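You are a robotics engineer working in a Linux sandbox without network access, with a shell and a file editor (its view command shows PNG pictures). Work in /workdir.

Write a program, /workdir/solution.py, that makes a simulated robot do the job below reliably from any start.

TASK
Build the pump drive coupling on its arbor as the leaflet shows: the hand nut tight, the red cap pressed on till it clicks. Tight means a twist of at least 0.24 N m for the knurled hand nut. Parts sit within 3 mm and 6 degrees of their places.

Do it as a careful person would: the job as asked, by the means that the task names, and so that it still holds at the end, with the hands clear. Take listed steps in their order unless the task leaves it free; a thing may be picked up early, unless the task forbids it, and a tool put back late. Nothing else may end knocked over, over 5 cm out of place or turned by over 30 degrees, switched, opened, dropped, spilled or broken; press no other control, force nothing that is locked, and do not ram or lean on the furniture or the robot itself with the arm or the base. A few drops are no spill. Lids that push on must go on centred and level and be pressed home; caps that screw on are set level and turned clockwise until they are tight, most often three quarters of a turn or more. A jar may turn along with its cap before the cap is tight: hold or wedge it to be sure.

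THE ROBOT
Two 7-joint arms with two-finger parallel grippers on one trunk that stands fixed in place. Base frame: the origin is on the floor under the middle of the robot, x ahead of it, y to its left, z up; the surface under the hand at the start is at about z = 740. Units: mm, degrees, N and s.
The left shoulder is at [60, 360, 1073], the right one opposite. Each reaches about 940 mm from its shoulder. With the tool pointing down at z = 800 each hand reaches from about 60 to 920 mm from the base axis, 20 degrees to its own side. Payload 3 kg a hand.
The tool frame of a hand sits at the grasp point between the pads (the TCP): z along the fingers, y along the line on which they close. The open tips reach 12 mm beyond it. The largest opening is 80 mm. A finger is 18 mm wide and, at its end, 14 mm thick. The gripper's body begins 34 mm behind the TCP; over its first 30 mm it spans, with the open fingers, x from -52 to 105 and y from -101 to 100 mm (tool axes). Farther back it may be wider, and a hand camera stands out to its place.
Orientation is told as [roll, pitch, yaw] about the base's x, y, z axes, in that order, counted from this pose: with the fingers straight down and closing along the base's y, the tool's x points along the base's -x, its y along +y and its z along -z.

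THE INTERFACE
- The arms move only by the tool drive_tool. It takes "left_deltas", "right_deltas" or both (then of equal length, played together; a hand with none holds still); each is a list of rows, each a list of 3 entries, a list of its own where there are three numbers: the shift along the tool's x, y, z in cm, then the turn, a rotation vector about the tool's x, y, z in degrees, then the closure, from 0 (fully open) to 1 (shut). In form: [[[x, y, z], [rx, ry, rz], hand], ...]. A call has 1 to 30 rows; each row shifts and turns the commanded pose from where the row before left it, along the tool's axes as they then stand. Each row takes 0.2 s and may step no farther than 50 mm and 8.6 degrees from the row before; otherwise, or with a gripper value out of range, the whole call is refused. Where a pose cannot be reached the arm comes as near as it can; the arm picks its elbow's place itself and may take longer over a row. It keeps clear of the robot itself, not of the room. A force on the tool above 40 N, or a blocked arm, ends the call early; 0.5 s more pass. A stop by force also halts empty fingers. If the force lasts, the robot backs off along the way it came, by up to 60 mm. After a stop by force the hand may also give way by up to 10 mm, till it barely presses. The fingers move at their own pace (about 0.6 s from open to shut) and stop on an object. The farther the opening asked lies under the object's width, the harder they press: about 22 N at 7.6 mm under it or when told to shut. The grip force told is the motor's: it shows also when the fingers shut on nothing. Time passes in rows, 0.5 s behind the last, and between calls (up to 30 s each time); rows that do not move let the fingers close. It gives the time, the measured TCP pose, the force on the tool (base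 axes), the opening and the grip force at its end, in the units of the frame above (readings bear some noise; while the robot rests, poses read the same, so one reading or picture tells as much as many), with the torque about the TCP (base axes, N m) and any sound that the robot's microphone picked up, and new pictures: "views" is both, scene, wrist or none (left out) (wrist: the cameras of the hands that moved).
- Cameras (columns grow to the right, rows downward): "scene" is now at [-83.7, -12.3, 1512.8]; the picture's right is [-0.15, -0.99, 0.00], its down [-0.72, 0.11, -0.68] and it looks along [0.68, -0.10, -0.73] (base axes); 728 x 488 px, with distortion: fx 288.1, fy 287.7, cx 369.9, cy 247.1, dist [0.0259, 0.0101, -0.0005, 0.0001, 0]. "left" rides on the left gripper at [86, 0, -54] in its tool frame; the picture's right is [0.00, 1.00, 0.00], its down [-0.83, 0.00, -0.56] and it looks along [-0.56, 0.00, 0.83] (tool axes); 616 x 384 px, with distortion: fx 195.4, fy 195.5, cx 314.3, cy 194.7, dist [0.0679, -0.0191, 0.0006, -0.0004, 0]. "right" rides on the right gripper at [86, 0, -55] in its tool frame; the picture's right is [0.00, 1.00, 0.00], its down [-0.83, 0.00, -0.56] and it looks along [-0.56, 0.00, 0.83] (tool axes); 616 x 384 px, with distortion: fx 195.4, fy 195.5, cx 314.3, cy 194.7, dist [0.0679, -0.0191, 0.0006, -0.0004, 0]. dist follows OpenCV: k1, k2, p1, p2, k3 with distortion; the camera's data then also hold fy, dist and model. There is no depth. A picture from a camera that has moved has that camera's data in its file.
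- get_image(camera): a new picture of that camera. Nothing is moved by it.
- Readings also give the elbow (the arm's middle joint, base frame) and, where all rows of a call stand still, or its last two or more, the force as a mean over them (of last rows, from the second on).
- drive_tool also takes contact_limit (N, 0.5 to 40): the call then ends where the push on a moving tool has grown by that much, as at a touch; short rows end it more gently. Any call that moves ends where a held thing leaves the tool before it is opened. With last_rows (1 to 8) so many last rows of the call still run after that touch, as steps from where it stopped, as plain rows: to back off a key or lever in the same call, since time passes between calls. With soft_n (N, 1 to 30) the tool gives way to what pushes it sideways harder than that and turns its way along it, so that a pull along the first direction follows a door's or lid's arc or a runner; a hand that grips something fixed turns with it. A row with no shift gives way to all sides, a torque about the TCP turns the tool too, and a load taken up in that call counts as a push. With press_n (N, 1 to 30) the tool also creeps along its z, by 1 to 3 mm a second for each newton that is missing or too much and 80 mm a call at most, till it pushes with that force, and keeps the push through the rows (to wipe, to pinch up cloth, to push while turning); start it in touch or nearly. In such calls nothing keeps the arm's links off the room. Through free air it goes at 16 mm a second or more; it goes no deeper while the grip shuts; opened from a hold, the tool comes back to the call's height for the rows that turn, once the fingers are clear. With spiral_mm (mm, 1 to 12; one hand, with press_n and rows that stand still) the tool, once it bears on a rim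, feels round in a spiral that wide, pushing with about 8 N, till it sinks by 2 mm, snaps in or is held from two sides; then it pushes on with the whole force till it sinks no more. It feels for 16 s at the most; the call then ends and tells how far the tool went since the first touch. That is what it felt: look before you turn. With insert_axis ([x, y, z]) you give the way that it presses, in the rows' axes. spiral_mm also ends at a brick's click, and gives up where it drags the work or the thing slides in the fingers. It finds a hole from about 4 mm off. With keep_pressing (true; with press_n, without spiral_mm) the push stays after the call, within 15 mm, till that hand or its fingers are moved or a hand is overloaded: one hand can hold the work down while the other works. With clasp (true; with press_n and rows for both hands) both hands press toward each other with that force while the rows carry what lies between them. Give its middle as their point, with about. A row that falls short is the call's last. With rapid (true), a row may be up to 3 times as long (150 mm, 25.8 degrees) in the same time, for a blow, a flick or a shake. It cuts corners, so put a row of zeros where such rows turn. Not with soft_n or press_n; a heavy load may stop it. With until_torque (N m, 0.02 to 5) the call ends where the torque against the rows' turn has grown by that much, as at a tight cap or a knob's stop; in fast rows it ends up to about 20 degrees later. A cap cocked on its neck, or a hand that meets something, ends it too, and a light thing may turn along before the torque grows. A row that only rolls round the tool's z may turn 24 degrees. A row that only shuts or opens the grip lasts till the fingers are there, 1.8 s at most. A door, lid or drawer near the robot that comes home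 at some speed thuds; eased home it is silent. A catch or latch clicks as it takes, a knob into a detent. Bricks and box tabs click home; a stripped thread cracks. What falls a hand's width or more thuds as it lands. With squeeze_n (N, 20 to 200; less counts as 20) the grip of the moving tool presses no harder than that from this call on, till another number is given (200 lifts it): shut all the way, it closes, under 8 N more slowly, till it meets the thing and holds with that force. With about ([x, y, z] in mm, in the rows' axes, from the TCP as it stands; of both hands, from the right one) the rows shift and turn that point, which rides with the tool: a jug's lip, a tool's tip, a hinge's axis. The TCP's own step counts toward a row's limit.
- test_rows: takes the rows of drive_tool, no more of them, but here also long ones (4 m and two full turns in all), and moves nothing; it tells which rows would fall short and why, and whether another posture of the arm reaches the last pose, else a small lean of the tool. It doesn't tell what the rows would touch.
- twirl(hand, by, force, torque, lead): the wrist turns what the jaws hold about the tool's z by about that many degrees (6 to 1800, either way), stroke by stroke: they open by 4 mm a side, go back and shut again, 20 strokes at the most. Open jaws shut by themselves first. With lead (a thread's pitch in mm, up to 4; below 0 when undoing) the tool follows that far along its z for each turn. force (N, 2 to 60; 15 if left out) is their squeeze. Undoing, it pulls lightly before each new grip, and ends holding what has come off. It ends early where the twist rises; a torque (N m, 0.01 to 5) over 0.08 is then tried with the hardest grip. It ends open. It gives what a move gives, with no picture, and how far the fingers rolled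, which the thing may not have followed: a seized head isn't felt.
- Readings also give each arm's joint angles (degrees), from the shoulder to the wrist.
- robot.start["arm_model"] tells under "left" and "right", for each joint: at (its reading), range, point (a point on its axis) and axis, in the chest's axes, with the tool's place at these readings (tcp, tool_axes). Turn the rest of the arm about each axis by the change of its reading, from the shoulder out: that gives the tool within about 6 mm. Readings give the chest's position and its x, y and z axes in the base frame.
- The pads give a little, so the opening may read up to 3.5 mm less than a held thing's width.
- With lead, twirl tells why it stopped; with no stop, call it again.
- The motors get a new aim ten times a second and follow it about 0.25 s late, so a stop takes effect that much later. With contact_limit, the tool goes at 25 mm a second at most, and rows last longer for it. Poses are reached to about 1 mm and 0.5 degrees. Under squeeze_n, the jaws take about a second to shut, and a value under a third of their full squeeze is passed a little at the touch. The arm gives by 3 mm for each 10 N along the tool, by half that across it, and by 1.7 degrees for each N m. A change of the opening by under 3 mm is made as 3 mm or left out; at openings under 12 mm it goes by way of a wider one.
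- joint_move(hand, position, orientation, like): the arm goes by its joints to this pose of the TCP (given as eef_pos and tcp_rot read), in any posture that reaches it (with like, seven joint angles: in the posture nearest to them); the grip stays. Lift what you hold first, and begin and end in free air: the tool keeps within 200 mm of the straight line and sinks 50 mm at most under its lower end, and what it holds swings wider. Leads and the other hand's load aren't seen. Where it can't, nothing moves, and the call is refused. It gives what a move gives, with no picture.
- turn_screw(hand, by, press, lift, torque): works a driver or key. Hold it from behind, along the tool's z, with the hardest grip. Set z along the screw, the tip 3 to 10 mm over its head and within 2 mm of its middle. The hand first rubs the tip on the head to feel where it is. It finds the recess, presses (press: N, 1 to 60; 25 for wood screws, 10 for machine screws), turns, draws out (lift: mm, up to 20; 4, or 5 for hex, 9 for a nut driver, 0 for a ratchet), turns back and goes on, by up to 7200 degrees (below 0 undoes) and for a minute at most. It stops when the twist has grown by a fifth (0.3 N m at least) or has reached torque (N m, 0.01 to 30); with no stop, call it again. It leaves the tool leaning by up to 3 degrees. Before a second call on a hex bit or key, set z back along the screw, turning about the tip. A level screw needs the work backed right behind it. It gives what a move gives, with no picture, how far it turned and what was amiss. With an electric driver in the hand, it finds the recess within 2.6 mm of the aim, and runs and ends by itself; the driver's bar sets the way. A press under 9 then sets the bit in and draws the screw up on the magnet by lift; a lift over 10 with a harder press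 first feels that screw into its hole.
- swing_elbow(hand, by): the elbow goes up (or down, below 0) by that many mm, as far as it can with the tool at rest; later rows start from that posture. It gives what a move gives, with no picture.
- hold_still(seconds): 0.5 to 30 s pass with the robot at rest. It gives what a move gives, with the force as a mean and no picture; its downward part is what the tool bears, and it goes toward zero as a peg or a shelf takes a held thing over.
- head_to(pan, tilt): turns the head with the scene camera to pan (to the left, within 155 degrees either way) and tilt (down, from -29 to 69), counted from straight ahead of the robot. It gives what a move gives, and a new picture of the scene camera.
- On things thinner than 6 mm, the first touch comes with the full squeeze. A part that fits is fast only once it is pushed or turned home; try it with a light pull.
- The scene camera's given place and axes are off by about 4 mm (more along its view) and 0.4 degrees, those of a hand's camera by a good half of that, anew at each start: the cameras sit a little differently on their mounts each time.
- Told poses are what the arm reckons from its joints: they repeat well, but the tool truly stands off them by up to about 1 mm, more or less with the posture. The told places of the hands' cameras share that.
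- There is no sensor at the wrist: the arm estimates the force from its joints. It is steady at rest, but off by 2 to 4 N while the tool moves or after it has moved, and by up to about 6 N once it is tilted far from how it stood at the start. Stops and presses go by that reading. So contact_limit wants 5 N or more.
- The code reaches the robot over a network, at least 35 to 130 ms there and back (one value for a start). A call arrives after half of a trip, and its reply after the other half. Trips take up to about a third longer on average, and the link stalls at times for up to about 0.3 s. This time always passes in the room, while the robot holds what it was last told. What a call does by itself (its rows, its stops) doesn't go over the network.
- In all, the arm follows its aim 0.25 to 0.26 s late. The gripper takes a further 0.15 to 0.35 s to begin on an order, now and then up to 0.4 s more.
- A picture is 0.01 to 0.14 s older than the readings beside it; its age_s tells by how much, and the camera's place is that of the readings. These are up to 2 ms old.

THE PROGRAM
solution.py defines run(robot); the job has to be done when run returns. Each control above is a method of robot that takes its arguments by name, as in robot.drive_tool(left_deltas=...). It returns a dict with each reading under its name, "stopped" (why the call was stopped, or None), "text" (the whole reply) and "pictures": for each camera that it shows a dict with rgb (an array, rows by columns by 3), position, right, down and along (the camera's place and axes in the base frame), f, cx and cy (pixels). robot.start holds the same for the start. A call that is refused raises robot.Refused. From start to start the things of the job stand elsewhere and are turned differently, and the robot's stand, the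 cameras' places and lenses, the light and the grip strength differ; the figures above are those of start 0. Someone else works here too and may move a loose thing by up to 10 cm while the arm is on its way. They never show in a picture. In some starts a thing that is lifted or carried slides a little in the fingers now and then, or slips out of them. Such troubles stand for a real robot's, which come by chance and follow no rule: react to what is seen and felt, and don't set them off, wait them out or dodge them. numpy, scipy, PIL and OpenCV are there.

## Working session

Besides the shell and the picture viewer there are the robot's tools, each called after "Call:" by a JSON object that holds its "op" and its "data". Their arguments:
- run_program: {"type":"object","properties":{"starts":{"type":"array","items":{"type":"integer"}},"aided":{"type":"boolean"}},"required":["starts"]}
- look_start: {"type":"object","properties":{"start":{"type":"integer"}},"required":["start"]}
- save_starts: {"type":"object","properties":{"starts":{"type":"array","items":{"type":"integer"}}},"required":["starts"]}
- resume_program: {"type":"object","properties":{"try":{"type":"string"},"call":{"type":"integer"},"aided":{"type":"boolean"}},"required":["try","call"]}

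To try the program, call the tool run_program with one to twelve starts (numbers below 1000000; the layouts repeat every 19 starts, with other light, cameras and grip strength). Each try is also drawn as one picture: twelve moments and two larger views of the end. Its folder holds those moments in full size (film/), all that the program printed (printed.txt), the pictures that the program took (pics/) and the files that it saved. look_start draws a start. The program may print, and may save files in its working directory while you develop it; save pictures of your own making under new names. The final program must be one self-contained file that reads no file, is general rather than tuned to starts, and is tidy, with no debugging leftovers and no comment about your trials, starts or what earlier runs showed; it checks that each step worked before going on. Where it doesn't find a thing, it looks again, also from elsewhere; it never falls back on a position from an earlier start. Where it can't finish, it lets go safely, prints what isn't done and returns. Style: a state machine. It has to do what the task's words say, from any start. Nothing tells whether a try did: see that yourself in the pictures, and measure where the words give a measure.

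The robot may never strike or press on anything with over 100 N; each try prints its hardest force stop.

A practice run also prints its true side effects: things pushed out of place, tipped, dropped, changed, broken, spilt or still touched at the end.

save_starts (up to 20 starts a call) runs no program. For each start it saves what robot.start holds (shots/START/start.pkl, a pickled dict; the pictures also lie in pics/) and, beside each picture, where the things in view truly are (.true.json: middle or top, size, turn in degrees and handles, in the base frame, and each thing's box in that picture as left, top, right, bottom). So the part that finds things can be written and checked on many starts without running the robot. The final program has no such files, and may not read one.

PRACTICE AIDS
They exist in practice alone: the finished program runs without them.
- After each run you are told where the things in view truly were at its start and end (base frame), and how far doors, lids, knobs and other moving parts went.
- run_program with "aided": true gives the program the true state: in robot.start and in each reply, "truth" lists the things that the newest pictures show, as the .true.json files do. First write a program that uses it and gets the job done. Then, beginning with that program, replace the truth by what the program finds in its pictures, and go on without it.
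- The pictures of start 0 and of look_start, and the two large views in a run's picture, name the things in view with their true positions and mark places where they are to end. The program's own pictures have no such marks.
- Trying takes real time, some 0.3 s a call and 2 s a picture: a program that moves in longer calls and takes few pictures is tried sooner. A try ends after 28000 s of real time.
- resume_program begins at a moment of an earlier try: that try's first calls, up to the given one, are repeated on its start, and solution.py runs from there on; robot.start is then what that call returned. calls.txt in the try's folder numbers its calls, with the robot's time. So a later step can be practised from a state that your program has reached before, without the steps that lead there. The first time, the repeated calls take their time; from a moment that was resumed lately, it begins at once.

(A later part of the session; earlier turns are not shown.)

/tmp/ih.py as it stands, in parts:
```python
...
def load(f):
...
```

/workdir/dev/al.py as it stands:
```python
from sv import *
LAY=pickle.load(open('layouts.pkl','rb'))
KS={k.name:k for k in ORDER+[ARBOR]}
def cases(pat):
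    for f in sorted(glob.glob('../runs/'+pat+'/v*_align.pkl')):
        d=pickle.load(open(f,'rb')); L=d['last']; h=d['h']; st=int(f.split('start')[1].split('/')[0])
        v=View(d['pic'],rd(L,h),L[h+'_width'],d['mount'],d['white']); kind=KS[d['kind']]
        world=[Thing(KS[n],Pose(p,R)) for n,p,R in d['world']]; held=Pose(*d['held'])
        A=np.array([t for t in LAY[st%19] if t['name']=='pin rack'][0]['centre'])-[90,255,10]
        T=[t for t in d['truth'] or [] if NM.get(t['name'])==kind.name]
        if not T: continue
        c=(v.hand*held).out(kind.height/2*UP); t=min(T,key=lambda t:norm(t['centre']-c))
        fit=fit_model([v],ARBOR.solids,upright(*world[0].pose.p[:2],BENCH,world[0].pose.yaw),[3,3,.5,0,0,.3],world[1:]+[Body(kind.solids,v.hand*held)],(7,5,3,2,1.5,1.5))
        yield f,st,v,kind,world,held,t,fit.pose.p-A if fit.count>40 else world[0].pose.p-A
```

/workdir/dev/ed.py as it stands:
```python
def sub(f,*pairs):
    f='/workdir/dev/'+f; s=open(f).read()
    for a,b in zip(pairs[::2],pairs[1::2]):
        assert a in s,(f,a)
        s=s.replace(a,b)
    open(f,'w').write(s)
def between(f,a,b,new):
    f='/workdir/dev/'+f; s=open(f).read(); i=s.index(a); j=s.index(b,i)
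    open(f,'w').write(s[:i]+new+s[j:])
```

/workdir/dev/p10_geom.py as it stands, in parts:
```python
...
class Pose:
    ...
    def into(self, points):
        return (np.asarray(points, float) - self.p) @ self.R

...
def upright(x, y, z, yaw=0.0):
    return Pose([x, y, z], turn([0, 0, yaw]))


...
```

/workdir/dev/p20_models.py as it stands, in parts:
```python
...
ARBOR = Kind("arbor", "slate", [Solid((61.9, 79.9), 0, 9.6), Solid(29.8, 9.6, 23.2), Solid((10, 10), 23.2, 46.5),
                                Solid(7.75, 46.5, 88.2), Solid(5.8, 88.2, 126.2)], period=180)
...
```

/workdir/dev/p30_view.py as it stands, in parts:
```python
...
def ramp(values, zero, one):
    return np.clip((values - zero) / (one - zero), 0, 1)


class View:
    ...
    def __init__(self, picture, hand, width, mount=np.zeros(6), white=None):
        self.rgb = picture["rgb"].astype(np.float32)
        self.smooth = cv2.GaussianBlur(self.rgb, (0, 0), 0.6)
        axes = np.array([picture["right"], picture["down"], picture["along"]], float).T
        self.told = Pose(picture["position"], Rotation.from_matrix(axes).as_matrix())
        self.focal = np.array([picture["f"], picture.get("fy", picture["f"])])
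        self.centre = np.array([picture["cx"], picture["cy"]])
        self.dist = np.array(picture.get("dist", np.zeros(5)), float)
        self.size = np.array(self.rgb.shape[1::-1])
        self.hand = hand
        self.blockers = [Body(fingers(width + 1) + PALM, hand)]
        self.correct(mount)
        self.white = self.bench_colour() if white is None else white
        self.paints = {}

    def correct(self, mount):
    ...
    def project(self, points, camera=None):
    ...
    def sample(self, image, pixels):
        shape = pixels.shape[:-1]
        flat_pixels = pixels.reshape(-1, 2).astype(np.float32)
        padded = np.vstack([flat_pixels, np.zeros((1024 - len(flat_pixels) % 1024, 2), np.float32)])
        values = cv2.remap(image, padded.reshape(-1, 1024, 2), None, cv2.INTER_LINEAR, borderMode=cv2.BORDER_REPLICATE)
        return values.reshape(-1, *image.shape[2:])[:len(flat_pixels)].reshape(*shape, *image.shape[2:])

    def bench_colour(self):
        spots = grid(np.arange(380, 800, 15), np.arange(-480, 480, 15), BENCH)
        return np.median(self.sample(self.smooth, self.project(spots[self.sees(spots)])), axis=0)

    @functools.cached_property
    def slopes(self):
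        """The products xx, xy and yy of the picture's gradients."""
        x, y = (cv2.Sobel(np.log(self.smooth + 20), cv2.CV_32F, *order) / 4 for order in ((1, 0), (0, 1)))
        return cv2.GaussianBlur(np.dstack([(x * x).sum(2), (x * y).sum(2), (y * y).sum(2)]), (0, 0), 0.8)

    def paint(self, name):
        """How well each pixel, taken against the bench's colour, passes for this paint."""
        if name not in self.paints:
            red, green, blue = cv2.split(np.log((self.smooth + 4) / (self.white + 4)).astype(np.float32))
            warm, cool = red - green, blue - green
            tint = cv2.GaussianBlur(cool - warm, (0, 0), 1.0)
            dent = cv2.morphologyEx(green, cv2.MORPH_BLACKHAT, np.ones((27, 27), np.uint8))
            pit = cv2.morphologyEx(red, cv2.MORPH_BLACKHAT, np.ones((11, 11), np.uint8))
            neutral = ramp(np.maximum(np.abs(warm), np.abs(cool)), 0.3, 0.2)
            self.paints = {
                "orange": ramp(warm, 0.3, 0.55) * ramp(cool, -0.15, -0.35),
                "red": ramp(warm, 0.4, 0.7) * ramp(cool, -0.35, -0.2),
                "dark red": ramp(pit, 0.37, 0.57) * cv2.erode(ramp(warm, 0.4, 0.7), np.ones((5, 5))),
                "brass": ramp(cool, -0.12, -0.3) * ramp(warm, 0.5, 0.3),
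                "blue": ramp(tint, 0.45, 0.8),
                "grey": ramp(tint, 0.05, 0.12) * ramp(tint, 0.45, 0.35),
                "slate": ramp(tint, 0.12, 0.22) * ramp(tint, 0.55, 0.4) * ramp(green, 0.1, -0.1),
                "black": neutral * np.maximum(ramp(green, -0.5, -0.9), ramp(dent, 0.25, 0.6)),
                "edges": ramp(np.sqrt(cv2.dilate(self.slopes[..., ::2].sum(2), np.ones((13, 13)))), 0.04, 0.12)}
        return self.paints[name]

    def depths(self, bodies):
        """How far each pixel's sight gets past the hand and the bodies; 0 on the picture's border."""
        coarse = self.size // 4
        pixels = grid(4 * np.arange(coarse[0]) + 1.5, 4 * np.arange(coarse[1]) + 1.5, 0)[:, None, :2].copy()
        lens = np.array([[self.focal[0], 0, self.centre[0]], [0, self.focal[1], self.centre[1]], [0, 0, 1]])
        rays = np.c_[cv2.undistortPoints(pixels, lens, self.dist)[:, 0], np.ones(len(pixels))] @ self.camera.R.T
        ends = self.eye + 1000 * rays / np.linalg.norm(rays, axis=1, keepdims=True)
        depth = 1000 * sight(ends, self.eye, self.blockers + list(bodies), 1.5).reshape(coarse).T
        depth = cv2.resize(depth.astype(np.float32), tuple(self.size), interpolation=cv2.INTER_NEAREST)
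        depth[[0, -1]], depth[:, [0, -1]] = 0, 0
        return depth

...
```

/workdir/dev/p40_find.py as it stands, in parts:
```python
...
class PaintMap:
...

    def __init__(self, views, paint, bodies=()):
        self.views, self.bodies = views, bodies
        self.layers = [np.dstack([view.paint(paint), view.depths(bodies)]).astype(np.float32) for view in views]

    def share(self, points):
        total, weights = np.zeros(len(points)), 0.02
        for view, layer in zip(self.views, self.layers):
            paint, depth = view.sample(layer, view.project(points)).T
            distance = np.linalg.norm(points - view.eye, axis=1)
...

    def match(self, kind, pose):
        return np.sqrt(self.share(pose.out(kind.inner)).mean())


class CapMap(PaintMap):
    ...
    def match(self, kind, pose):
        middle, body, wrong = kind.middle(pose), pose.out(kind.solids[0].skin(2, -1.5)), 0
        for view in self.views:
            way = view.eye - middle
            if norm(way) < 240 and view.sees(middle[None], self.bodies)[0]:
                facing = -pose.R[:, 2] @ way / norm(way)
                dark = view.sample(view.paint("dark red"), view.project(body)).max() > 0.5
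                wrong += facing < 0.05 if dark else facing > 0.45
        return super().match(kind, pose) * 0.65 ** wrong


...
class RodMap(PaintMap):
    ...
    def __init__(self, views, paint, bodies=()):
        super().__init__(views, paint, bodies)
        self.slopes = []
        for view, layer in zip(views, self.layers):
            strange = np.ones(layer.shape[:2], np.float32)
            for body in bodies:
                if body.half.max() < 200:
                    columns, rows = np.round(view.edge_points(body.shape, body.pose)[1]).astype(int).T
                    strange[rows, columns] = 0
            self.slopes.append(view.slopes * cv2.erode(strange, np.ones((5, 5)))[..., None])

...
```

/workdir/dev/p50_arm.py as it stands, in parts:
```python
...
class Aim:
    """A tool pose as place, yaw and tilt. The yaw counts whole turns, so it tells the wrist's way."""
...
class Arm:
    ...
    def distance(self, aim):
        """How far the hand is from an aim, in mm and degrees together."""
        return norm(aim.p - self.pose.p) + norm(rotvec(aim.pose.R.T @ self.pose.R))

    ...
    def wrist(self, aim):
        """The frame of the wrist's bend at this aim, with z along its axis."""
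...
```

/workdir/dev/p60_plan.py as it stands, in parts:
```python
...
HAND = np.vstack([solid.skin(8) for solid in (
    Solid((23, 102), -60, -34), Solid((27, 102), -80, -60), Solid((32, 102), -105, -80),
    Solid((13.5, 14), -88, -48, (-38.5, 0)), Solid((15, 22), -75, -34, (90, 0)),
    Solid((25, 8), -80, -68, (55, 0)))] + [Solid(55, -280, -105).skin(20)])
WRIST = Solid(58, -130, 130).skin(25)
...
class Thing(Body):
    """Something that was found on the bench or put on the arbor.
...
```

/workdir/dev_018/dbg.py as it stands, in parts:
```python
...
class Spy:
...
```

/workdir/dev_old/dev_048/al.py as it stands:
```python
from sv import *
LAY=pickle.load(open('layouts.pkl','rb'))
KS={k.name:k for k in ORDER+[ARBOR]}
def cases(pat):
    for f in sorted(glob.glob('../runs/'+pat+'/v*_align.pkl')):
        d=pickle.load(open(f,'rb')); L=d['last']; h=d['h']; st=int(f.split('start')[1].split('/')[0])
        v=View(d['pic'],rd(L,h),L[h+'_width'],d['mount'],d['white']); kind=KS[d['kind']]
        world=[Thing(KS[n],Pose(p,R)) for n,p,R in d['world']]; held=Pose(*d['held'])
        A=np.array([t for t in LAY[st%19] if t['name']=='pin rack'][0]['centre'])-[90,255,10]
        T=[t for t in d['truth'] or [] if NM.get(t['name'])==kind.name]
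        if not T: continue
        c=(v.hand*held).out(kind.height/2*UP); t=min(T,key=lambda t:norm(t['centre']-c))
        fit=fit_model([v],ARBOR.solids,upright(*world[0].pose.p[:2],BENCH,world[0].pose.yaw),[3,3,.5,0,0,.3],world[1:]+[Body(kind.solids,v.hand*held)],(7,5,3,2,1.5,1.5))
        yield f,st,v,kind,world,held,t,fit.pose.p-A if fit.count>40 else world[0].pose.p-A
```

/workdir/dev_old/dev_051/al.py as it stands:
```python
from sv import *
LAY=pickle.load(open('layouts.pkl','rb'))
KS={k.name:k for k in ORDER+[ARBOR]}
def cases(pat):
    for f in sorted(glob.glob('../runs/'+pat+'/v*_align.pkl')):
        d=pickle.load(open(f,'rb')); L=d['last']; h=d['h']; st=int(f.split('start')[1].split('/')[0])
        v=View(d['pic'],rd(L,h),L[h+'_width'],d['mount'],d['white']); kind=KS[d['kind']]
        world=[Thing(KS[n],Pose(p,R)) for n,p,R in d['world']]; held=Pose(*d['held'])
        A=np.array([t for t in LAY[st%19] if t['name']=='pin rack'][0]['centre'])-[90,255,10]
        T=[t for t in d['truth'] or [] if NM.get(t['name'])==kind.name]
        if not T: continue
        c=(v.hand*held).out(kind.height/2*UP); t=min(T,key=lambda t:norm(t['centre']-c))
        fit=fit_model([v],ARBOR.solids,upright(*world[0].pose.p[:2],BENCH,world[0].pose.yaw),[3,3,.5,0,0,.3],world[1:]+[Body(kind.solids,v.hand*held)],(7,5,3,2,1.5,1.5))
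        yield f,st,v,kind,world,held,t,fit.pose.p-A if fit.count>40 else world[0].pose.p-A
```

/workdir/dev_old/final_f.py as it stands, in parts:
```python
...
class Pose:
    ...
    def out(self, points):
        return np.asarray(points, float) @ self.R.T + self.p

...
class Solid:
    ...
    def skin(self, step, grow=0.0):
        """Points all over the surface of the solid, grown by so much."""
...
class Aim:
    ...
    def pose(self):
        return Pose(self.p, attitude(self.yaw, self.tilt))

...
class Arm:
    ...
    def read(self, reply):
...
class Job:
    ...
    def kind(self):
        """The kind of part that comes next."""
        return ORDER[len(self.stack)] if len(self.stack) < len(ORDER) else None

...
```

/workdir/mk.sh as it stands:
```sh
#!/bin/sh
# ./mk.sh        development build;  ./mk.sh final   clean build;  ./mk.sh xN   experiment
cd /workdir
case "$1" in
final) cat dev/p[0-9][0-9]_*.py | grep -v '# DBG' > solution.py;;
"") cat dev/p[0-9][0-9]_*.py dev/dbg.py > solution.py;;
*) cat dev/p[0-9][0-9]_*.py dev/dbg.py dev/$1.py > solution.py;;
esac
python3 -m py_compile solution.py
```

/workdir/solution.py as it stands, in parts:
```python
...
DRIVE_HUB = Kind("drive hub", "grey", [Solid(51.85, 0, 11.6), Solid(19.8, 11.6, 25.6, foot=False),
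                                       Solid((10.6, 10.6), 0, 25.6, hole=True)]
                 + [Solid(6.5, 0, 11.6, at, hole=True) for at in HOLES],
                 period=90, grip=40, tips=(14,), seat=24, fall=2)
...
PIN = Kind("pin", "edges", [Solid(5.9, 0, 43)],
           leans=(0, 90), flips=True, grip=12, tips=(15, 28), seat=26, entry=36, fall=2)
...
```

```bash
cd /workdir/dev; cat se.py | head -40; ls ../shots | tr '\n' ' '; ls ../start0
```

```text
# dataset for seated(): first inspect views, with the part there (pos) and places that are still empty (neg)
from al import *
import re
def sets(pat):
    for d in sorted(glob.glob('../runs/'+pat)):
        st=None; states={}
        for l in open(d+'/log.txt'):
            if l.startswith('STATE'): st=l[6:].rsplit(' ',1)[0]; first=True
            m=re.match(r'   pic (\d+)',l)
            if m: states[int(m[1])]=(st,first); first=False
        al=None
        for f in sorted(glob.glob(d+'/v*.pkl')):
            s,first=states.get(int(os.path.basename(f)[1:4]),('',0))
            if f.endswith('align.pkl'): al=f
            if not(s.startswith('inspect') and first and al): continue
            A=pickle.load(open(al,'rb')); D=pickle.load(open(f,'rb')); h=D['h']
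            if not D['truth'] or h!=A['h']: continue
            v=View(D['pic'],rd(D['last'],h),D['last'][h+'_width'],A['mount'],A['white'])
            world=[Thing(KS[n],Pose(p,R)) for n,p,R in A['world']]; kind=KS[A['kind']]
            job=Job.__new__(Job); job.arbor=world[0]; job.stack=world[1:]; job.tall=[]; job.holders=[]; job.loose=[]; job.arm=type('A',(),{})()
            hp=(rd(A['last'],h)*Pose(*A['held'])).p
            place=min(job.places(),key=lambda p:norm((p.p-hp)[:2]))
            before=job.arbor.pose; job.register(v,Body(kind.solids,place)); place=job.arbor.pose*before.inverse()*place
            T=[t for t in D['truth'] if NM.get(t['name'])==kind.name and norm(t['centre']-kind.middle(place))<5]
            if not T: continue
            yield f,v,kind,place,job.bodies(),True
            if kind in(NUT,CAP): continue
            job.stack.append(Thing(kind,place))
            for p in job.places(): yield f,v,job.kind,p,job.bodies(),False
def score(v,kind,pose,bodies):
    slack=np.array([0.7,0.7,2,0,0,2*(kind.period>0)])
    fit=fit_model([v],kind.solids,pose,slack,bodies)
    return fit
if __name__=='__main__':
    R=[]
    for pat in sys.argv[2:]:
        for f,v,kind,p,b,pos in sets(pat):
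            fit=score(v,kind,p,b)
            m=PaintMap([v],kind.paint,b).match(kind,fit.pose) if kind is not PIN else 1
            R.append((f,kind.name,pos,fit.support,fit.count,m))
0 1 10 11 12 13 14 15 16 17 18 2 3 4 5 6 7 8 9 pics
```

Call:
{"op": "save_starts", "data": {"starts": [225]}}

```text
shots/225: start.pkl, pics/000_scene.true.json, pics/000_right.true.json, pics/000_left.true.json
```

```bash
cd /workdir/dev; PYTHONPATH=. python3 - <<'E'
from ed import *
s=open('p30_view.py').read()
a=s.index('        if name not in self.paints:'); b=s.index('    def depths(')
new='''        def dent(channel, size):
            return cv2.morphologyEx(channel, cv2.MORPH_BLACKHAT, np.ones((size, size), np.uint8))

        red, green, blue = cv2.split(np.log((self.smooth + 4) / (self.white + 4)).astype(np.float32))
        warm, cool = red - green, blue - green
        tint = cv2.GaussianBlur(cool - warm, (0, 0), 1.0)
        recipes = {
            "orange": lambda: ramp(warm, 0.3, 0.55) * ramp(cool, -0.15, -0.35),
            "red": lambda: ramp(warm, 0.4, 0.7) * ramp(cool, -0.35, -0.2),
            "dark red": lambda: ramp(dent(red, 11), 0.37, 0.57) * cv2.erode(ramp(warm, 0.4, 0.7), np.ones((5, 5))),
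            "brass": lambda: ramp(cool, -0.12, -0.3) * ramp(warm, 0.5, 0.3),
            "blue": lambda: ramp(tint, 0.45, 0.8),
            "grey": lambda: ramp(tint, 0.05, 0.12) * ramp(tint, 0.45, 0.35),
            "slate": lambda: ramp(tint, 0.12, 0.22) * ramp(tint, 0.55, 0.4) * ramp(green, 0.1, -0.1),
            "black": lambda: (ramp(np.maximum(np.abs(warm), np.abs(cool)), 0.3, 0.2)
                              * np.maximum(ramp(green, -0.5, -0.9), ramp(dent(green, 27), 0.25, 0.6))),
            "edges": lambda: ramp(np.sqrt(cv2.dilate(self.slopes()[..., ::2].sum(2), np.ones((13, 13)))), 0.04, 0.12)}
        return recipes[name]()

'''
open('p30_view.py','w').write(s[:a]+new+s[b:])
sub('p30_view.py','''        self.rgb = picture["rgb"].astype(np.float32)
        self.smooth = cv2.GaussianBlur(self.rgb, (0, 0), 0.6)
''','''        self.rgb = picture["rgb"]  # DBG
        self.smooth = cv2.GaussianBlur(picture["rgb"].astype(np.float32), (0, 0), 0.6)
''','np.array(self.rgb.shape[1::-1])','np.array(self.smooth.shape[1::-1])','        self.paints = {}\n','','    @functools.cached_property\n    def slopes','    def slopes')
sub('p40_find.py','view.slopes * cv2.erode','view.slopes() * cv2.erode',
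'''    def match(self, kind, pose):
        middle, body, wrong = kind.middle(pose), pose.out(kind.solids[0].skin(2, -1.5)), 0
        for view in self.views:
''','''    def __init__(self, views, paint, bodies=()):
        super().__init__(views, paint, bodies)
        self.mouths = [view.paint("dark red") for view in views]

    def match(self, kind, pose):
        middle, body, wrong = kind.middle(pose), pose.out(kind.solids[0].skin(2, -1.5)), 0
        for view, mouths in zip(self.views, self.mouths):
''','view.sample(view.paint("dark red"), view.project(body))','view.sample(mouths, view.project(body))')
E
grep -n "\.slopes\|\.rgb\|paints" p[0-9]*.py; sed -i 's/for t in job.loose\[:1\]: print/for t in job.loose[:1]+(job.loose[1:]+job.holders)*bool(os.environ.get("ALL")): print/' r225.py
(ALL=1 OMP_NUM_THREADS=1 python3 r225.py > /tmp/new.txt &  ALL=1 SRC=/workdir/dev_old/final_f.py OMP_NUM_THREADS=1 python3 r225.py > /tmp/old.txt; wait); diff /tmp/old.txt /tmp/new.txt; wc -l /tmp/new.txt
```

```text
p30_view.py:11:        self.rgb = picture["rgb"]  # DBG
p30_view.py:79:            "edges": lambda: ramp(np.sqrt(cv2.dilate(self.slopes()[..., ::2].sum(2), np.ones((13, 13)))), 0.04, 0.12)}
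p40_find.py:67:        self.slopes = []
p40_find.py:74:            self.slopes.append(view.slopes() * cv2.erode(strange, np.ones((5, 5)))[..., None])
p40_find.py:79:        for view, layer, slopes in zip(self.views, self.layers, self.slopes):
1,3c1,3
< start: cpu 0.0 rss 83 peak 82
< arbor: cpu 4.0 rss 261 peak 262
< stock0: cpu 21.3 rss 342 peak 386
---
> start: cpu 0.0 rss 82 peak 82
> arbor: cpu 3.8 rss 120 peak 136
> stock0: cpu 21.7 rss 140 peak 210
21,22c21,22
< plan: cpu 0.8 rss 342 peak 386
< stock1: cpu 10.2 rss 317 peak 386
---
> plan: cpu 0.8 rss 141 peak 210
> stock1: cpu 10.3 rss 164 peak 210
39c39
< study: cpu 8.0 rss 317 peak 386
---
> study: cpu 7.8 rss 164 peak 210
42,43c42,43
< plan: cpu 0.5 rss 317 peak 386
< stock2: cpu 15.6 rss 425 peak 477
---
> plan: cpu 0.5 rss 164 peak 210
> stock2: cpu 16.0 rss 170 peak 235
61c61
< plan: cpu 1.0 rss 425 peak 477
---
> plan: cpu 1.0 rss 170 peak 235
61 /tmp/new.txt
```

View /workdir/runs/066_start225/pics/105_left.png

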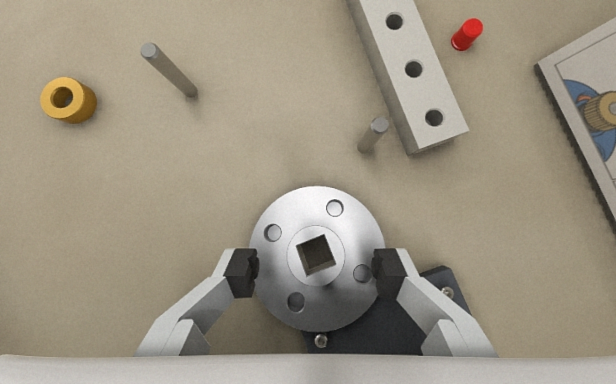

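```bash
cd /workdir; python3 - <<'E'
import pickle
s=pickle.load(open('shots/225/start.pkl','rb'))
open('dev/x17.py','w').write('''
# experiment: the job begun anew after the hub has slipped
MODEL=%r
class XJob(Job):
    def choose(self):
        return None if self.kind is PIN else super().choose()
def run(robot):
    robot=Spy(robot); r=robot.hold_still(seconds=0.5); r['arm_model']=MODEL; robot.start=r
    job=XJob(robot); job.fallen[DRIVE_HUB]=job.arms[0].pose.p; job.run()
''' % s['arm_model'])
E
./mk.sh x17; tail -c 600 solution.py | head -5 | cut -c1-200
```

```text
0], [-0.0833, -0.0304, 0.9961], [-0.4276, 0.9039, -0.0082], [0.866, 0.407, -0.2905], [-0.4252, 0.9051, 0.0005], [-0.0004, 0.0003, -1.0]], 'slides': [False, False, False, False, False, False, False], '
class XJob(Job):
    def choose(self):
        return None if self.kind is PIN else super().choose()
def run(robot):
```

Call:
{"op": "resume_program", "data": {"try": "066_start225", "call": 47, "aided": true}}

```text
start 225: the program ran to its end; ended at 439 s after 126 calls; force stops 0; side effects: none; picture: runs/068_start225/film.png
truly, at the start (base frame, mm): drive pin middle [723.0, 279.0, 762.0], turned -76.0 degrees; coupling bush middle [756.0, -73.0, 757.0], turned 10.0 degrees; drive pin middle [542.0, 52.0, 762.0], turned -79.0 degrees; coupling bush middle [655.0, -90.0, 757.0], turned -90.0 degrees; drive pin middle [792.0, 38.0, 762.0], turned 155.0 degrees; coupling bush middle [759.0, -293.0, 757.0], turned 180.0 degrees; drive pin middle [597.0, 378.0, 762.0], turned -100.0 degrees; coupling bush middle [820.0, -138.0, 757.0], turned -127.0 degrees; square-bore drive hub middle [634.0, 275.0, 753.0], turned 92.0 degrees; spacer collar middle [503.0, 398.0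, 745.0], turned 159.0 degrees; pump-side hub middle [555.0, -107.0, 756.0], turned -118.0 degrees; thrust washer middle [674.0, -199.0, 754.0], turned -103.0 degrees; knurled hand nut middle [755.0, -213.0, 748.0], turned 140.0 degrees; thread guard cap middle [837.0, 338.0, 747.0], turned -104.0 degrees; washer stand middle [674.0, -199.0, 746.0], turned -103.0 degrees
truly, at the end (base frame, mm): drive pin middle [723.0, 279.0, 762.0], turned -76.0 degrees; coupling bush middle [756.0, -73.0, 757.0], turned 10.0 degrees; drive pin middle [542.0, 52.0, 762.0], turned -79.0 degrees; coupling bush middle [655.0, -90.0, 757.0], turned -90.0 degrees; drive pin middle [792.0, 38.0, 762.0], turned 155.0 degrees; coupling bush middle [759.0, -293.0, 757.0], turned 180.0 degrees; drive pin middle [597.0, 378.0, 762.0], turned -100.0 degrees; coupling bush middle [820.0, -138.0, 757.0], turned -127.0 degrees; square-bore drive hub middle [685.0, 85.0, 777.0], turned -89.0 degrees; spacer collar middle [685.0, 85.0, 795.0], turned 79.0 degrees; pump-side hub middle [555.0, -107.0, 756.0], turned -118.0 degrees; thrust washer middle [674.0, -199.0, 754.0], turned -103.0 degrees; knurled hand nut middle [755.0, -213.0, 748.0], turned 140.0 degrees; thread guard cap middle [837.0, 338.0, 747.0], turned -104.0 degrees; coupling leaflet middle [979.0, 85.0, 873.0], turned -90.0 degrees; pin rack middle [775.0, 340.0, 750.0], turned -90.0 degrees
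The drive hub could not be taken where it was seen; looking again.
```

```bash
cd /workdir; ./mk.sh final; grep -v -E '^   pic|   stock [^d]|   nb' runs/068_start225/log.txt | cut -c1-230 | sed -n 1,70p
```

```text
STATE find_arbor drive hub 134.1
STATE calibrate drive hub 168.9
  calib [684.58  85.08 740.06] 0.2 0.8 [ 0.02  0.21 -2.84 -0.2  -0.07 -0.04]
  untwist [-15.7  -2.3  14.2  90.3   0.6  91.8  -1.4]
  calib [686.57  85.11 740.12] -0.13 0.75 [ 0.66  1.71  2.66 -0.19  0.09  0.04]
STATE take_stock drive hub 205.3
   stock drive hub [654.4  213.42 740.07] 2 0.48 err [ 0.4  2.4 -5.1] tilt 6 yaw -0.3
   TILTED {'name': 'square-bore drive hub', 'centre': [654.0, 211.0, 758.0], 'size': [104.0, 104.0, 26.0], 'yaw': 92.0, 'tilt': 6, 'foot_top_z': [740.0, 777.0]}
STATE choose drive hub 205.3
STATE study drive hub 205.3
  study [-1.3  -2.26  5.26] 0 [-0.    0.1   0.99] 0.78 err [-0.9  0.2  0.1] tilt 6 yaw -0.3
STATE choose drive hub 263.0
  grasp left [652.34 210.84 774.39] -110.0 45 o 62.0 tip 14 0.0 0 0 sk 0.0 cost 17.73 q3 -4.3
STATE approach drive hub 263.0
  close [0.4  0.1  0.13] 2.64 0.91 250 err [-0.5  0.3  0.3] tilt 6 yaw 0.6
STATE grip drive hub 282.4
   [57] stopped in row 4 (left hand): F changed by as much as was asked; ..
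  grip short [ 1.12  0.35 17.98] [-1.2  0.8  0.6] stopped in row 4 (left hand): the force on the tool changed by as much as was asked; the commanded pose now lies on the row's line, as far along as the tool got
STATE miss drive hub 286.9
STATE survey drive hub 288.1
STATE take_stock drive hub 318.5
   stock drive hub [654.79 212.92 740.04] 3 0.38 err [ 0.8  1.9 -5.2] tilt 6 yaw 1.0
   TILTED {'name': 'square-bore drive hub', 'centre': [654.0, 211.0, 758.0], 'size': [104.0, 104.0, 26.0], 'yaw': 92.0, 'tilt': 6, 'foot_top_z': [740.0, 777.0]}
STATE choose drive hub 318.5
STATE study drive hub 318.5
  study [-1.61 -1.55  5.35] 0 [-0.    0.11  0.99] 0.55 err [-0.8  0.4  0.2] tilt 6 yaw -0.3
STATE choose drive hub 359.0
  grasp left [653.87 215.08 774.03] 70.0 45 o 62.0 tip 14 0.0 0 0 sk 0.0 cost 21.85 q3 -15.9
STATE approach drive hub 359.0
  close [-0.31 -0.12 -0.02] 1.98 0.9 237 err [-1.1  0.2  0.2] tilt 6 yaw -0.0
STATE grip drive hub 374.1
  width 39.6 held [-18.68  -0.    21.94]
STATE carry drive hub 379.6
  put -111.57 44.87 0.0 cost 5.25
STATE align drive hub 389.8
  register [ 0.    0.   -0.06] 0.0 0
  inhand [ 1.49 -0.08 -7.49] -0.55 0.88 207 err [-0.7 -0.4 -0.5] tilt 2 yaw -0.8
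STATE insert drive hub 393.5
   [106] stopped in row 16 (left hand): F changed by as much as was asked; ..
  down -0.4 [0.6 3.3 0. ] [-0.37 -0.54]
STATE release drive hub 403.9
STATE inspect drive hub 407.1
  register [ 0.25  0.1  -0.08] 0.86 162
  seat 1 0.89 185
  inspect [-0.02 -0.27  0.48] -0.29 0.89 185 err [-0.4 -0.2  0.3] tilt 0 yaw -1.1
STATE choose collar 407.1
  grasp left [502.09 398.52 755.92] -40.0 15 o 57.0 tip 2 0.0 0 0 sk 0.0 cost 14.69 q3 -1.3
STATE approach collar 407.1
  close [-0.04  0.08  0.09] 0.0 0.82 110 err [-1.1  0.3 -0. ] tilt 0
STATE grip collar 415.7
  width 35.1 held [-4.38  0.   15.21]
STATE carry collar 420.9
  put -120 14.9 34.0 cost 12.4
STATE align collar 426.1
  register [0.05 0.07 0.01] 0.92 159
  inhand [ 0.69 -0.11  0.3 ] 0.33 0.9 109 err [-0.6 -0.4 -0.1] tilt 0
STATE insert collar 430.1
  down 34.0 [-2.8  0.9 -0.9] [-0.02  0.12]
STATE release collar 435.3
STATE inspect collar 438.5
  register [-0.21  0.32 -0.02] 0.95 204
  seat 1 0.98 40
  inspect [-0.14  0.4   0.18] 0.02 0.98 40 err [-0.3  0.7  0.1] tilt 0
STATE choose pin 438.5
```

```bash
cd /workdir/dev; cat > /tmp/q.py <<'E'
exec(open('/workdir/dev/r225.py').read().split("if __name__")[0])
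arm=A['left']; arb=Thing(ARBOR,upright(684.6,85.1,740),margin=1)
for rise in (0,8,12,15,18):
    aim=Aim([652.7,210.9,774.5+rise],-110,39.5); P=aim.pose; W=arm.wrist(aim)
    print(rise,'hand',round(arb.distance(P.out(HAND)).min(),1),'wrist',round(arb.distance(W.out(WRIST)).min(),1),'tip in tool',P.into([684.6,85.1,867]),'tip in wrist',W.into([684.6,85.1,867]))
E
python3 /tmp/q.py; python3 - <<'E'
import glob,re
for f in sorted(glob.glob('/workdir/runs/0[3-6]*/log.txt')):
    L=open(f).read().split('\n'); g=''
    for l in L:
        if l.startswith('  grasp'): g=l
        if l.startswith('STATE grip'): s=l
        if l.startswith('  grip short'): print(f.split('/')[3],s[11:],re.sub(' +',' ',g[8:70]),re.sub(' +',' ',l[12:60]))
E
```

```text
0 hand 10.2 wrist 101.8 tip in tool [ -23.96   73.   -139.63] tip in wrist [  67.37 -158.87  -29.67]
8 hand 10.2 wrist 107.4 tip in tool [ -29.05   73.   -133.46] tip in wrist [  73.54 -158.47  -34.74]
12 hand 10.2 wrist 110.2 tip in tool [ -31.59   73.   -130.37] tip in wrist [  76.63 -158.27  -37.28]
15 hand 10.2 wrist 112.4 tip in tool [ -33.5    73.   -128.05] tip in wrist [  78.95 -158.12  -39.18]
18 hand 10.2 wrist 114.7 tip in tool [ -35.41   73.   -125.74] tip in wrist [  81.26 -157.97  -41.08]
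034_start20 pin 562.5 right [517.66 27.75 751.58] 172.51 45 o 34.0 tip 1.5 15.05 0   [0.48 0.41 3.52] [-0.3 0.3 0.9] stopped in ro
034_start20 pin 631.6 right [ 834.81 -152.79 756.67] 2.16 -8 o 65.0 tip 3.54 0.0 0   [ 0.08 -0.06 16.25] [-0.4 0. 1.4] stopped in
041_start102 drive hub 100.0 left [572.28 298.08 768.73] -20.0 45 o 62.0 tip 14 0.0 0 0 sk   [ 0.74 -0.01 3.88] [ 1. -0.1 0.8] stopped in
052_start179 bush 647.8 left [736.61 16.82 755.41] -107.05 -15 o 45.0 tip 1.5 6.6 0 0  [-0.49 0.05 3.93] [-0.8 1.3 -1.2] stopped in
060_start144 pin 698.5 right [ 820.82 -246.56 781.92] 0.0 -15 o 34.0 tip 28 0.0 0 0   [ 0.28 0.16 12.78] [-0.6 -0.5 2.1] stopped in
060_start155 pin 742.4 right [763.3 102.62 756.36] 184.37 45 o 34.0 tip 1.5 -8.6 0 0  [ 0.05 0.45 18.35] [ 2.8 -2.7 -0.6] stopped in
068_start225 drive hub 282.4 left [652.34 210.84 774.39] -110.0 45 o 62.0 tip 14 0.0 0 0 sk  [ 1.12 0.35 17.98] [-1.2 0.8 0.6] stopped in
```

```bash
cd /workdir; ls runs/068_start225/film; python3 - <<'E'
from PIL import Image
import glob
fs=sorted(glob.glob('/workdir/runs/066_start22[57]/film/*.png'))
print([ (f[-28:],Image.open(f).size) for f in fs][:14])
E
```

```text
00_0s.png
01_19s.png
02_44s.png
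03_64s.png
04_115s.png
05_141s.png
06_169s.png
07_202s.png
08_271s.png
09_318s.png
10_379s.png
11_439s.png
[('/066_start225/film/00_0s.png', (640, 400)), ('066_start225/film/01_19s.png', (640, 400)), ('066_start225/film/02_33s.png', (640, 400)), ('066_start225/film/03_58s.png', (640, 400)), ('066_start225/film/04_72s.png', (640, 400)), ('66_start225/film/05_122s.png', (640, 400)), ('66_start225/film/06_142s.png', (640, 400)), ('66_start225/film/07_176s.png', (640, 400)), ('66_start225/film/08_202s.png', (640, 400)), ('66_start225/film/09_238s.png', (640, 400)), ('66_start225/film/10_270s.png', (640, 400)), ('66_start225/film/11_317s.png', (640, 400)), ('/066_start227/film/00_0s.png', (640, 400)), ('066_start227/film/01_27s.png', (640, 400))]
```

```bash
cd /workdir && ls && wc -l solution.py && grep -n "Solid(" dev/p60_plan.py && awk 'length>120' solution.py | wc -l && grep -n -i -E "DBG|note\(|truth|pickle|Spy" solution.py | head
```

```text
__pycache__
dev
dev_018
dev_old
mk.sh
pics
runs
shots
solution.py
start0
summ.py
summ2.py
1967 solution.py
5:    Solid((23, 102), -60, -34), Solid((27, 102), -80, -60), Solid((32, 102), -105, -80),
6:    Solid((13.5, 14), -88, -48, (-38.5, 0)), Solid((15, 22), -75, -34, (90, 0)),
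7:    Solid((25, 8), -80, -68, (55, 0)))] + [Solid(55, -280, -105).skin(20)])
8:WRIST = Solid(58, -130, 130).skin(25)
0
```

```bash
cd /workdir && cat dev/p60_plan.py
```

```text
# ---------------------------------------------------------------- planning

TRAVEL = 930.0
HAND = np.vstack([solid.skin(8) for solid in (
    Solid((23, 102), -60, -34), Solid((27, 102), -80, -60), Solid((32, 102), -105, -80),
    Solid((13.5, 14), -88, -48, (-38.5, 0)), Solid((15, 22), -75, -34, (90, 0)),
    Solid((25, 8), -80, -68, (55, 0)))] + [Solid(55, -280, -105).skin(20)])
WRIST = Solid(58, -130, 130).skin(25)
EYE = np.array([86.0, 0.0, -54.0])
ELBOW_ROOM = 80.0
DETOUR = 40.0
END_ON = 34.0  # the tilt from which the camera looks along a held pin and can't measure it


class Thing(Body):
    """Something that was found on the bench or put on the arbor.

    studied: it needs no closer look; suspect: it did not go on as it was, so it has to be set down and looked at.
    """

    def __init__(self, kind, pose, support=1.0, margin=2.0, studied=False, suspect=False):
        super().__init__(kind.solids, pose, margin)
        self.kind, self.support, self.studied, self.suspect = kind, support, studied, suspect

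    @property
    def lean(self):
        return lean_of(self.pose)

    @property
    def centre(self):
        return self.kind.middle(self.pose)

    def askew(self):
        """The small turn, in radians, by which it is off standing or lying level."""
        x, y, z = self.pose.R[:, 2]
        return np.array([y, -x, 0]) * z / np.hypot(x, y) if abs(z) < 0.707 else np.array([-y, x, 0]) * np.sign(z)


def finger_depth(tilt):
    """How far the fingers reach below the TCP."""
    return 12 * np.cos(np.radians(tilt)) + 9 * abs(np.sin(np.radians(tilt)))


@functools.lru_cache(maxsize=None)
def finger_points(widths):
    return np.vstack([solid.skin(7) for width in widths for solid in fingers(width)])


def room_at(arm, aim, widths, bodies):
    """The room that the hand and wrist have at this aim, with the fingers at these openings."""
    pose, wrist = aim.pose, arm.wrist(aim)
    points = np.vstack([pose.out(HAND), wrist.out(WRIST)])
    return min(points[:, 2].min() - BENCH - 4,
               clearance(np.vstack([points, pose.out(finger_points(widths))]), bodies))


def room_above(arm, aim, widths, bodies):
    """The least room on the straight way down to this aim."""
    room = room_at(arm, aim, widths, bodies)
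    for rise in (30, 70, 120):
        if room > 0 and aim.p[2] + rise < TRAVEL + 20:
            room = min(room, room_at(arm, aim.raised(rise), widths, bodies))
    return room


def crowding(room):
    return np.inf if room <= 0 else 30 / (room + 1.5) - 30 / 21.5


def route(arm, start, end, bodies):
    """Aims that lead from start to end past the tall bodies; where needed, the hand draws back or levels to turn."""
    def gates(aim):
        inward = np.r_[420, 200 * arm.side, aim.p[2]] - aim.p
        drawn = [(0, aim)] + [(pull, aim.shifted(min(pull, norm(way)) * way / (norm(way) + 1e-6)))
                              for pull in (70, 150, 280) for way in (inward, inward * [1, 0, 0])]
        return drawn + [(pull + 40, Aim(gate.p, gate.yaw)) for pull, gate in drawn[:5:2] if abs(aim.tilt) > 20]

    def leg_is_clear(a, b):
        count = int(max(norm(b.p - a.p) / 30, abs(b.yaw - a.yaw) / 15, abs(b.tilt - a.tilt) / 15)) + 1
        steps = [a.toward(b, k / count) for k in range(1, count + (b not in (start, end)))]
        return all(arm.strain(aim) < np.inf and arm.kink(aim) < most_kink and room_at(arm, aim, (80,), bodies) > 0
                   for aim in steps)

    for most_kink in (max(arm.kink(start), arm.kink(end)) + 10, np.inf):
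        firsts = [(pull, gate) for pull, gate in gates(start) if not pull or leg_is_clear(start, gate)]
        lasts = [(pull, gate) for pull, gate in gates(end) if not pull or leg_is_clear(end, gate)]
        pairs = sorted(itertools.product(firsts, lasts), key=lambda pair: pair[0][0] + pair[1][0])
        for (early, first), (late, last) in pairs:
            if leg_is_clear(first, last):
                return [first] * (early > 0) + [last] * (late > 0) + [end]
    return None


def centred(held, kind):
    """A part's pose in the tool's frame, square between the pads as they set it, and foot first if it flips."""
    axis = held.R[:, 2]
    square = turn(np.degrees(np.cross(axis, axis * [1, 0, 1]))) @ held.R
    held = Pose(kind.middle(held) * [1, 0, 1] - kind.height / 2 * square[:, 2], square)
    return kind.reversed(held) if kind.flips and axis[2] > 0 else held


class Grasp:
    """A way to take a part: the arm, the hand's yaw and tilt, and how much wider than the part the jaws open.

    tip: how high above the part's underside the fingers end; along: how far from the middle of a lying part.
    aside: how far the part is off the middle of the jaws, which then draw it in; back: how far the hand stands back.
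    skew: how far the jaws are turned from square to a lying part.
    A skew hold, or one by the fingers' very corners, is makeshift: it only serves to fetch the part into the open.
    """

    def __init__(self, arm, part, yaw, tilt, tip, along=0.0, back=0.0, skew=0.0, spare=0.0, aside=0.0):
        self.arm, self.part, self.yaw, self.tilt = arm, part, yaw, tilt
        self.tip, self.along, self.back, self.skew, self.aside = tip, along, back, skew, aside
        self.opening = np.abs(flat(skew)) @ [part.kind.grip, part.kind.height, 0] + spare
        self.makeshift = bool(skew) or back > 5

    @property
    def aim(self):
        part, axis, (cosine, sine, _) = self.part, self.part.pose.R[:, 2], flat(self.tilt)
        yaw = self.yaw + self.skew + (wrap(heading(axis) - self.yaw, 180) if part.lean == 90 else 0)
        rise = self.tip + finger_depth(self.tilt) - part.kind.depth(part.lean)
        behind = np.sign(sine) * max(0.0, 12 * abs(sine) - 9 * cosine) + self.back
        x, y, z = rise * UP + behind * flat(yaw) + self.aside * flat(yaw + 90)
        a, b, _ = part.askew()
        return Aim(part.centre + self.along * axis + [x + b * z, y - a * z, z + a * y - b * x],
                   yaw, self.tilt + np.degrees(flat(yaw + 90) @ [a, b, 0]))

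    def hold(self, hand):
        """The part's pose in the tool's frame once the jaws have shut on it there."""
        part = self.part
        return centred(hand.inverse() * spun(part.kind, part.pose, self.skew), part.kind)

    def holds(self, width):
        """Tells whether jaws that stand so wide can have the part between them."""
        sizes = (self.part.kind.grip, self.part.kind.height)[:1 + bool(self.skew)]
        return min(sizes) - 5 < width < norm(sizes) + 3

    def room(self, bodies):
        shut = self.part.kind.grip
        widths = (shut, (shut + self.opening) / 2, self.opening) if self.aside or self.skew else (shut, self.opening)
        return room_above(self.arm, self.aim, widths, bodies)


def grasps(arms, part, fine):
    """The grasps of a part that are in reach, each with its cost; fine adds those for tight and far corners."""
    kind = part.kind
    if part.lean == 90:
        yaws = wrap(heading(part.pose.R[:, 2])) + np.array([-360, -180, 0, 180, 360])
        holds = [(10 * abs(share), dict(along=share * kind.height)) for share in (0, -0.2, 0.2, -0.35, 0.35)]
        holds += fine * [(abs(wrap(skew, 90)) / 3 + 2 * back, dict(skew=skew, back=back))
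                         for skew in range(-75, 91, 15) if skew for back in (0, 5)]
        holds = [(cost + 10 * k, dict(hold, tip=tip)) for cost, hold in holds
                 for k, tip in enumerate((1.5, 0.6 * kind.radius))]
    else:
        yaws = range(-270, 271, 5 if fine else 10)
        floor = BENCH + 0.5 - part.centre[2] + kind.height / 2
        tips = (2, 4) if part.lean else kind.tips
        holds = [(7 * k + 2 * back, dict(tip=tip, back=back)) for k, tip in enumerate(tips) if tip > floor
                 for back in (0, 4, 7.5, 10)[:1 + 3 * fine] if back < max(5, kind.height - tip - 3)]
    tilts = (-22, -8, 8, 22, 38, 45, 49, 53) if fine else (-15, 0, 15, 30, 45, 52)
    jaws = [(0, 22, 0), (4, 12, 0)] + fine * [(10, 8, 0), (12, 32, -11), (12, 32, 11), (16, 57, -24), (16, 57, 24)]
    for tilt, arm, yaw, (hold_cost, hold) in itertools.product(tilts, arms, yaws, holds):
        snug = Grasp(arm, part, yaw, tilt, **hold)
        aim = snug.aim
        slant = abs(part.pose.R[:, 2] @ flat(aim.yaw - snug.skew + 90)) * kind.radius
        cost = hold_cost + 0.16 * abs(tilt) + 7 * (tilt < 0) + 4 * (tilt > 50) + slant ** 2 + arm.strain(aim)
        on_pads = snug.back <= 5 or 30 < tilt < 50
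        if cost < np.inf and slant < 6 and on_pads and arm.strain(aim.at_height(TRAVEL)) < np.inf:
            for jaw_cost, spare, aside in jaws:
                if snug.opening + spare <= 80:
                    yield cost + jaw_cost, Grasp(arm, part, yaw, tilt, spare=spare, aside=aside, **hold)


class Put:
    """A way to set a held part on a place: the hand's yaw, how far above the place it lets go, and the part's lean."""

    def __init__(self, place, yaw, drop=0.0, lean=0.0):
        self.place, self.yaw, self.drop, self.lean = place, yaw, drop, lean

    def aim(self, held, rise=0.0):
        """The aim at which the part's foot is so far above its place."""
        tilt = np.degrees(np.arctan2(held.R[0, 2], -held.R[2, 2]))
        tilt -= np.sign(tilt) * self.lean
        return Aim(self.place.p + rise * UP - attitude(self.yaw, tilt) @ held.p, self.yaw, tilt)


def put_room(arm, kind, held, put, bodies):
    return room_above(arm, put.aim(held, put.drop), (kind.grip + 10,), bodies)


def ranked_puts(arm, kind, held, places, bodies):
    """Yields the ways to set a held part on one of its places, with their costs. Far places are filled first."""
    def options():
        for place in places:
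            level = Put(place, 0.0).aim(held).pose * held
            first = (place.yaw - level.yaw) % kind.period if kind.period else 0
            for yaw in np.arange(first - 270, 271, kind.period or 15):
                cost = 0.2 * (max(other.p[0] for other in places) - place.p[0]) + arm.strain(Put(place, yaw).aim(held))
                for drop in np.unique(np.round(kind.fall * np.array([0, 0.5, 1]))):
                    yield cost + 0.25 * drop, Put(place, yaw, drop)

    def blindness(put):
        hover = put.aim(held, kind.hover).pose
        watched = np.vstack([(hover * held).out(kind.inner), put.place.out(kind.inner * [1, 1, 0] + kind.height * UP)])
        near = [body for body in bodies if body.distance(put.place.p[None])[0] < 40]
        return 12 * hidden(watched, hover.out(EYE), near, 2.0).mean()

    if -58 < Put(places[0], 0.0).aim(held).tilt < (END_ON if kind is PIN else 58):
        yield from cheapest_first(options(), lambda put: crowding(put_room(arm, kind, held, put, bodies)), blindness)


def bench_put(grasp, held, spot, yaw):
    """The way to set a held part on the bench so that it settles a quarter turn nearer upright, or else as it lay."""
    kind, lean = grasp.part.kind, grasp.part.lean
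    tipping = np.degrees(np.arctan2(kind.radius, kind.height / 2))
    nearer = lean - 90 + np.array([0, 0.3, 0.55]) * (tipping if lean == 90 else 90 - tipping)
    for angle in [lean] if grasp.skew else [*nearer[nearer >= 0], lean]:
        put = Put(Pose(spot + (kind.depth(angle) - flat(angle)[0] * kind.height / 2) * UP), yaw, lean=angle)
        aim = put.aim(held)
        lowest = min(aim.pose.out(HAND)[:, 2].min() - 4.5, aim.p[2] - finger_depth(aim.tilt) - 1)
        put.drop = max(0.0, BENCH - lowest)
        if put.drop < 4:
            break
    return put


def ranked_grasps(arms, parts, places, bodies):
    """Yields the grasps of like parts with their costs, which count what it takes to get the part home from there."""
    kind, known = parts[0].kind, {}
    rest = [body for body in bodies if body not in parts]

    def onward(grasp):
        if grasp.makeshift:
            return 2 * DETOUR
        held = grasp.hold(grasp.aim.pose)
        key = grasp.arm, *np.round(held.p), *np.round(held.R[:, 0 if kind.period else 2], 2)
        if key not in known:
            by_bench = DETOUR * (2 if 0 < grasp.part.lean == bench_put(grasp, held, BENCH * UP, 0).lean else 1)
            known[key] = min(next(ranked_puts(grasp.arm, kind, held, places, rest), [np.inf])[0], by_bench)
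        return known[key]

    def tightness(grasp):
        return crowding(grasp.room([body for body in bodies if body is not grasp.part]))

    def tier(fine):
        if fine:
            yield DETOUR, None
        options = ((cost + DETOUR * fine + 40 * max(0.0, 0.6 - part.support), grasp)
                   for part in parts for cost, grasp in grasps(arms, part, fine))
        yield from cheapest_first(options, onward, tightness)

    return (two for two in heapq.merge(tier(False), tier(True), key=lambda two: two[0]) if two[1])
```

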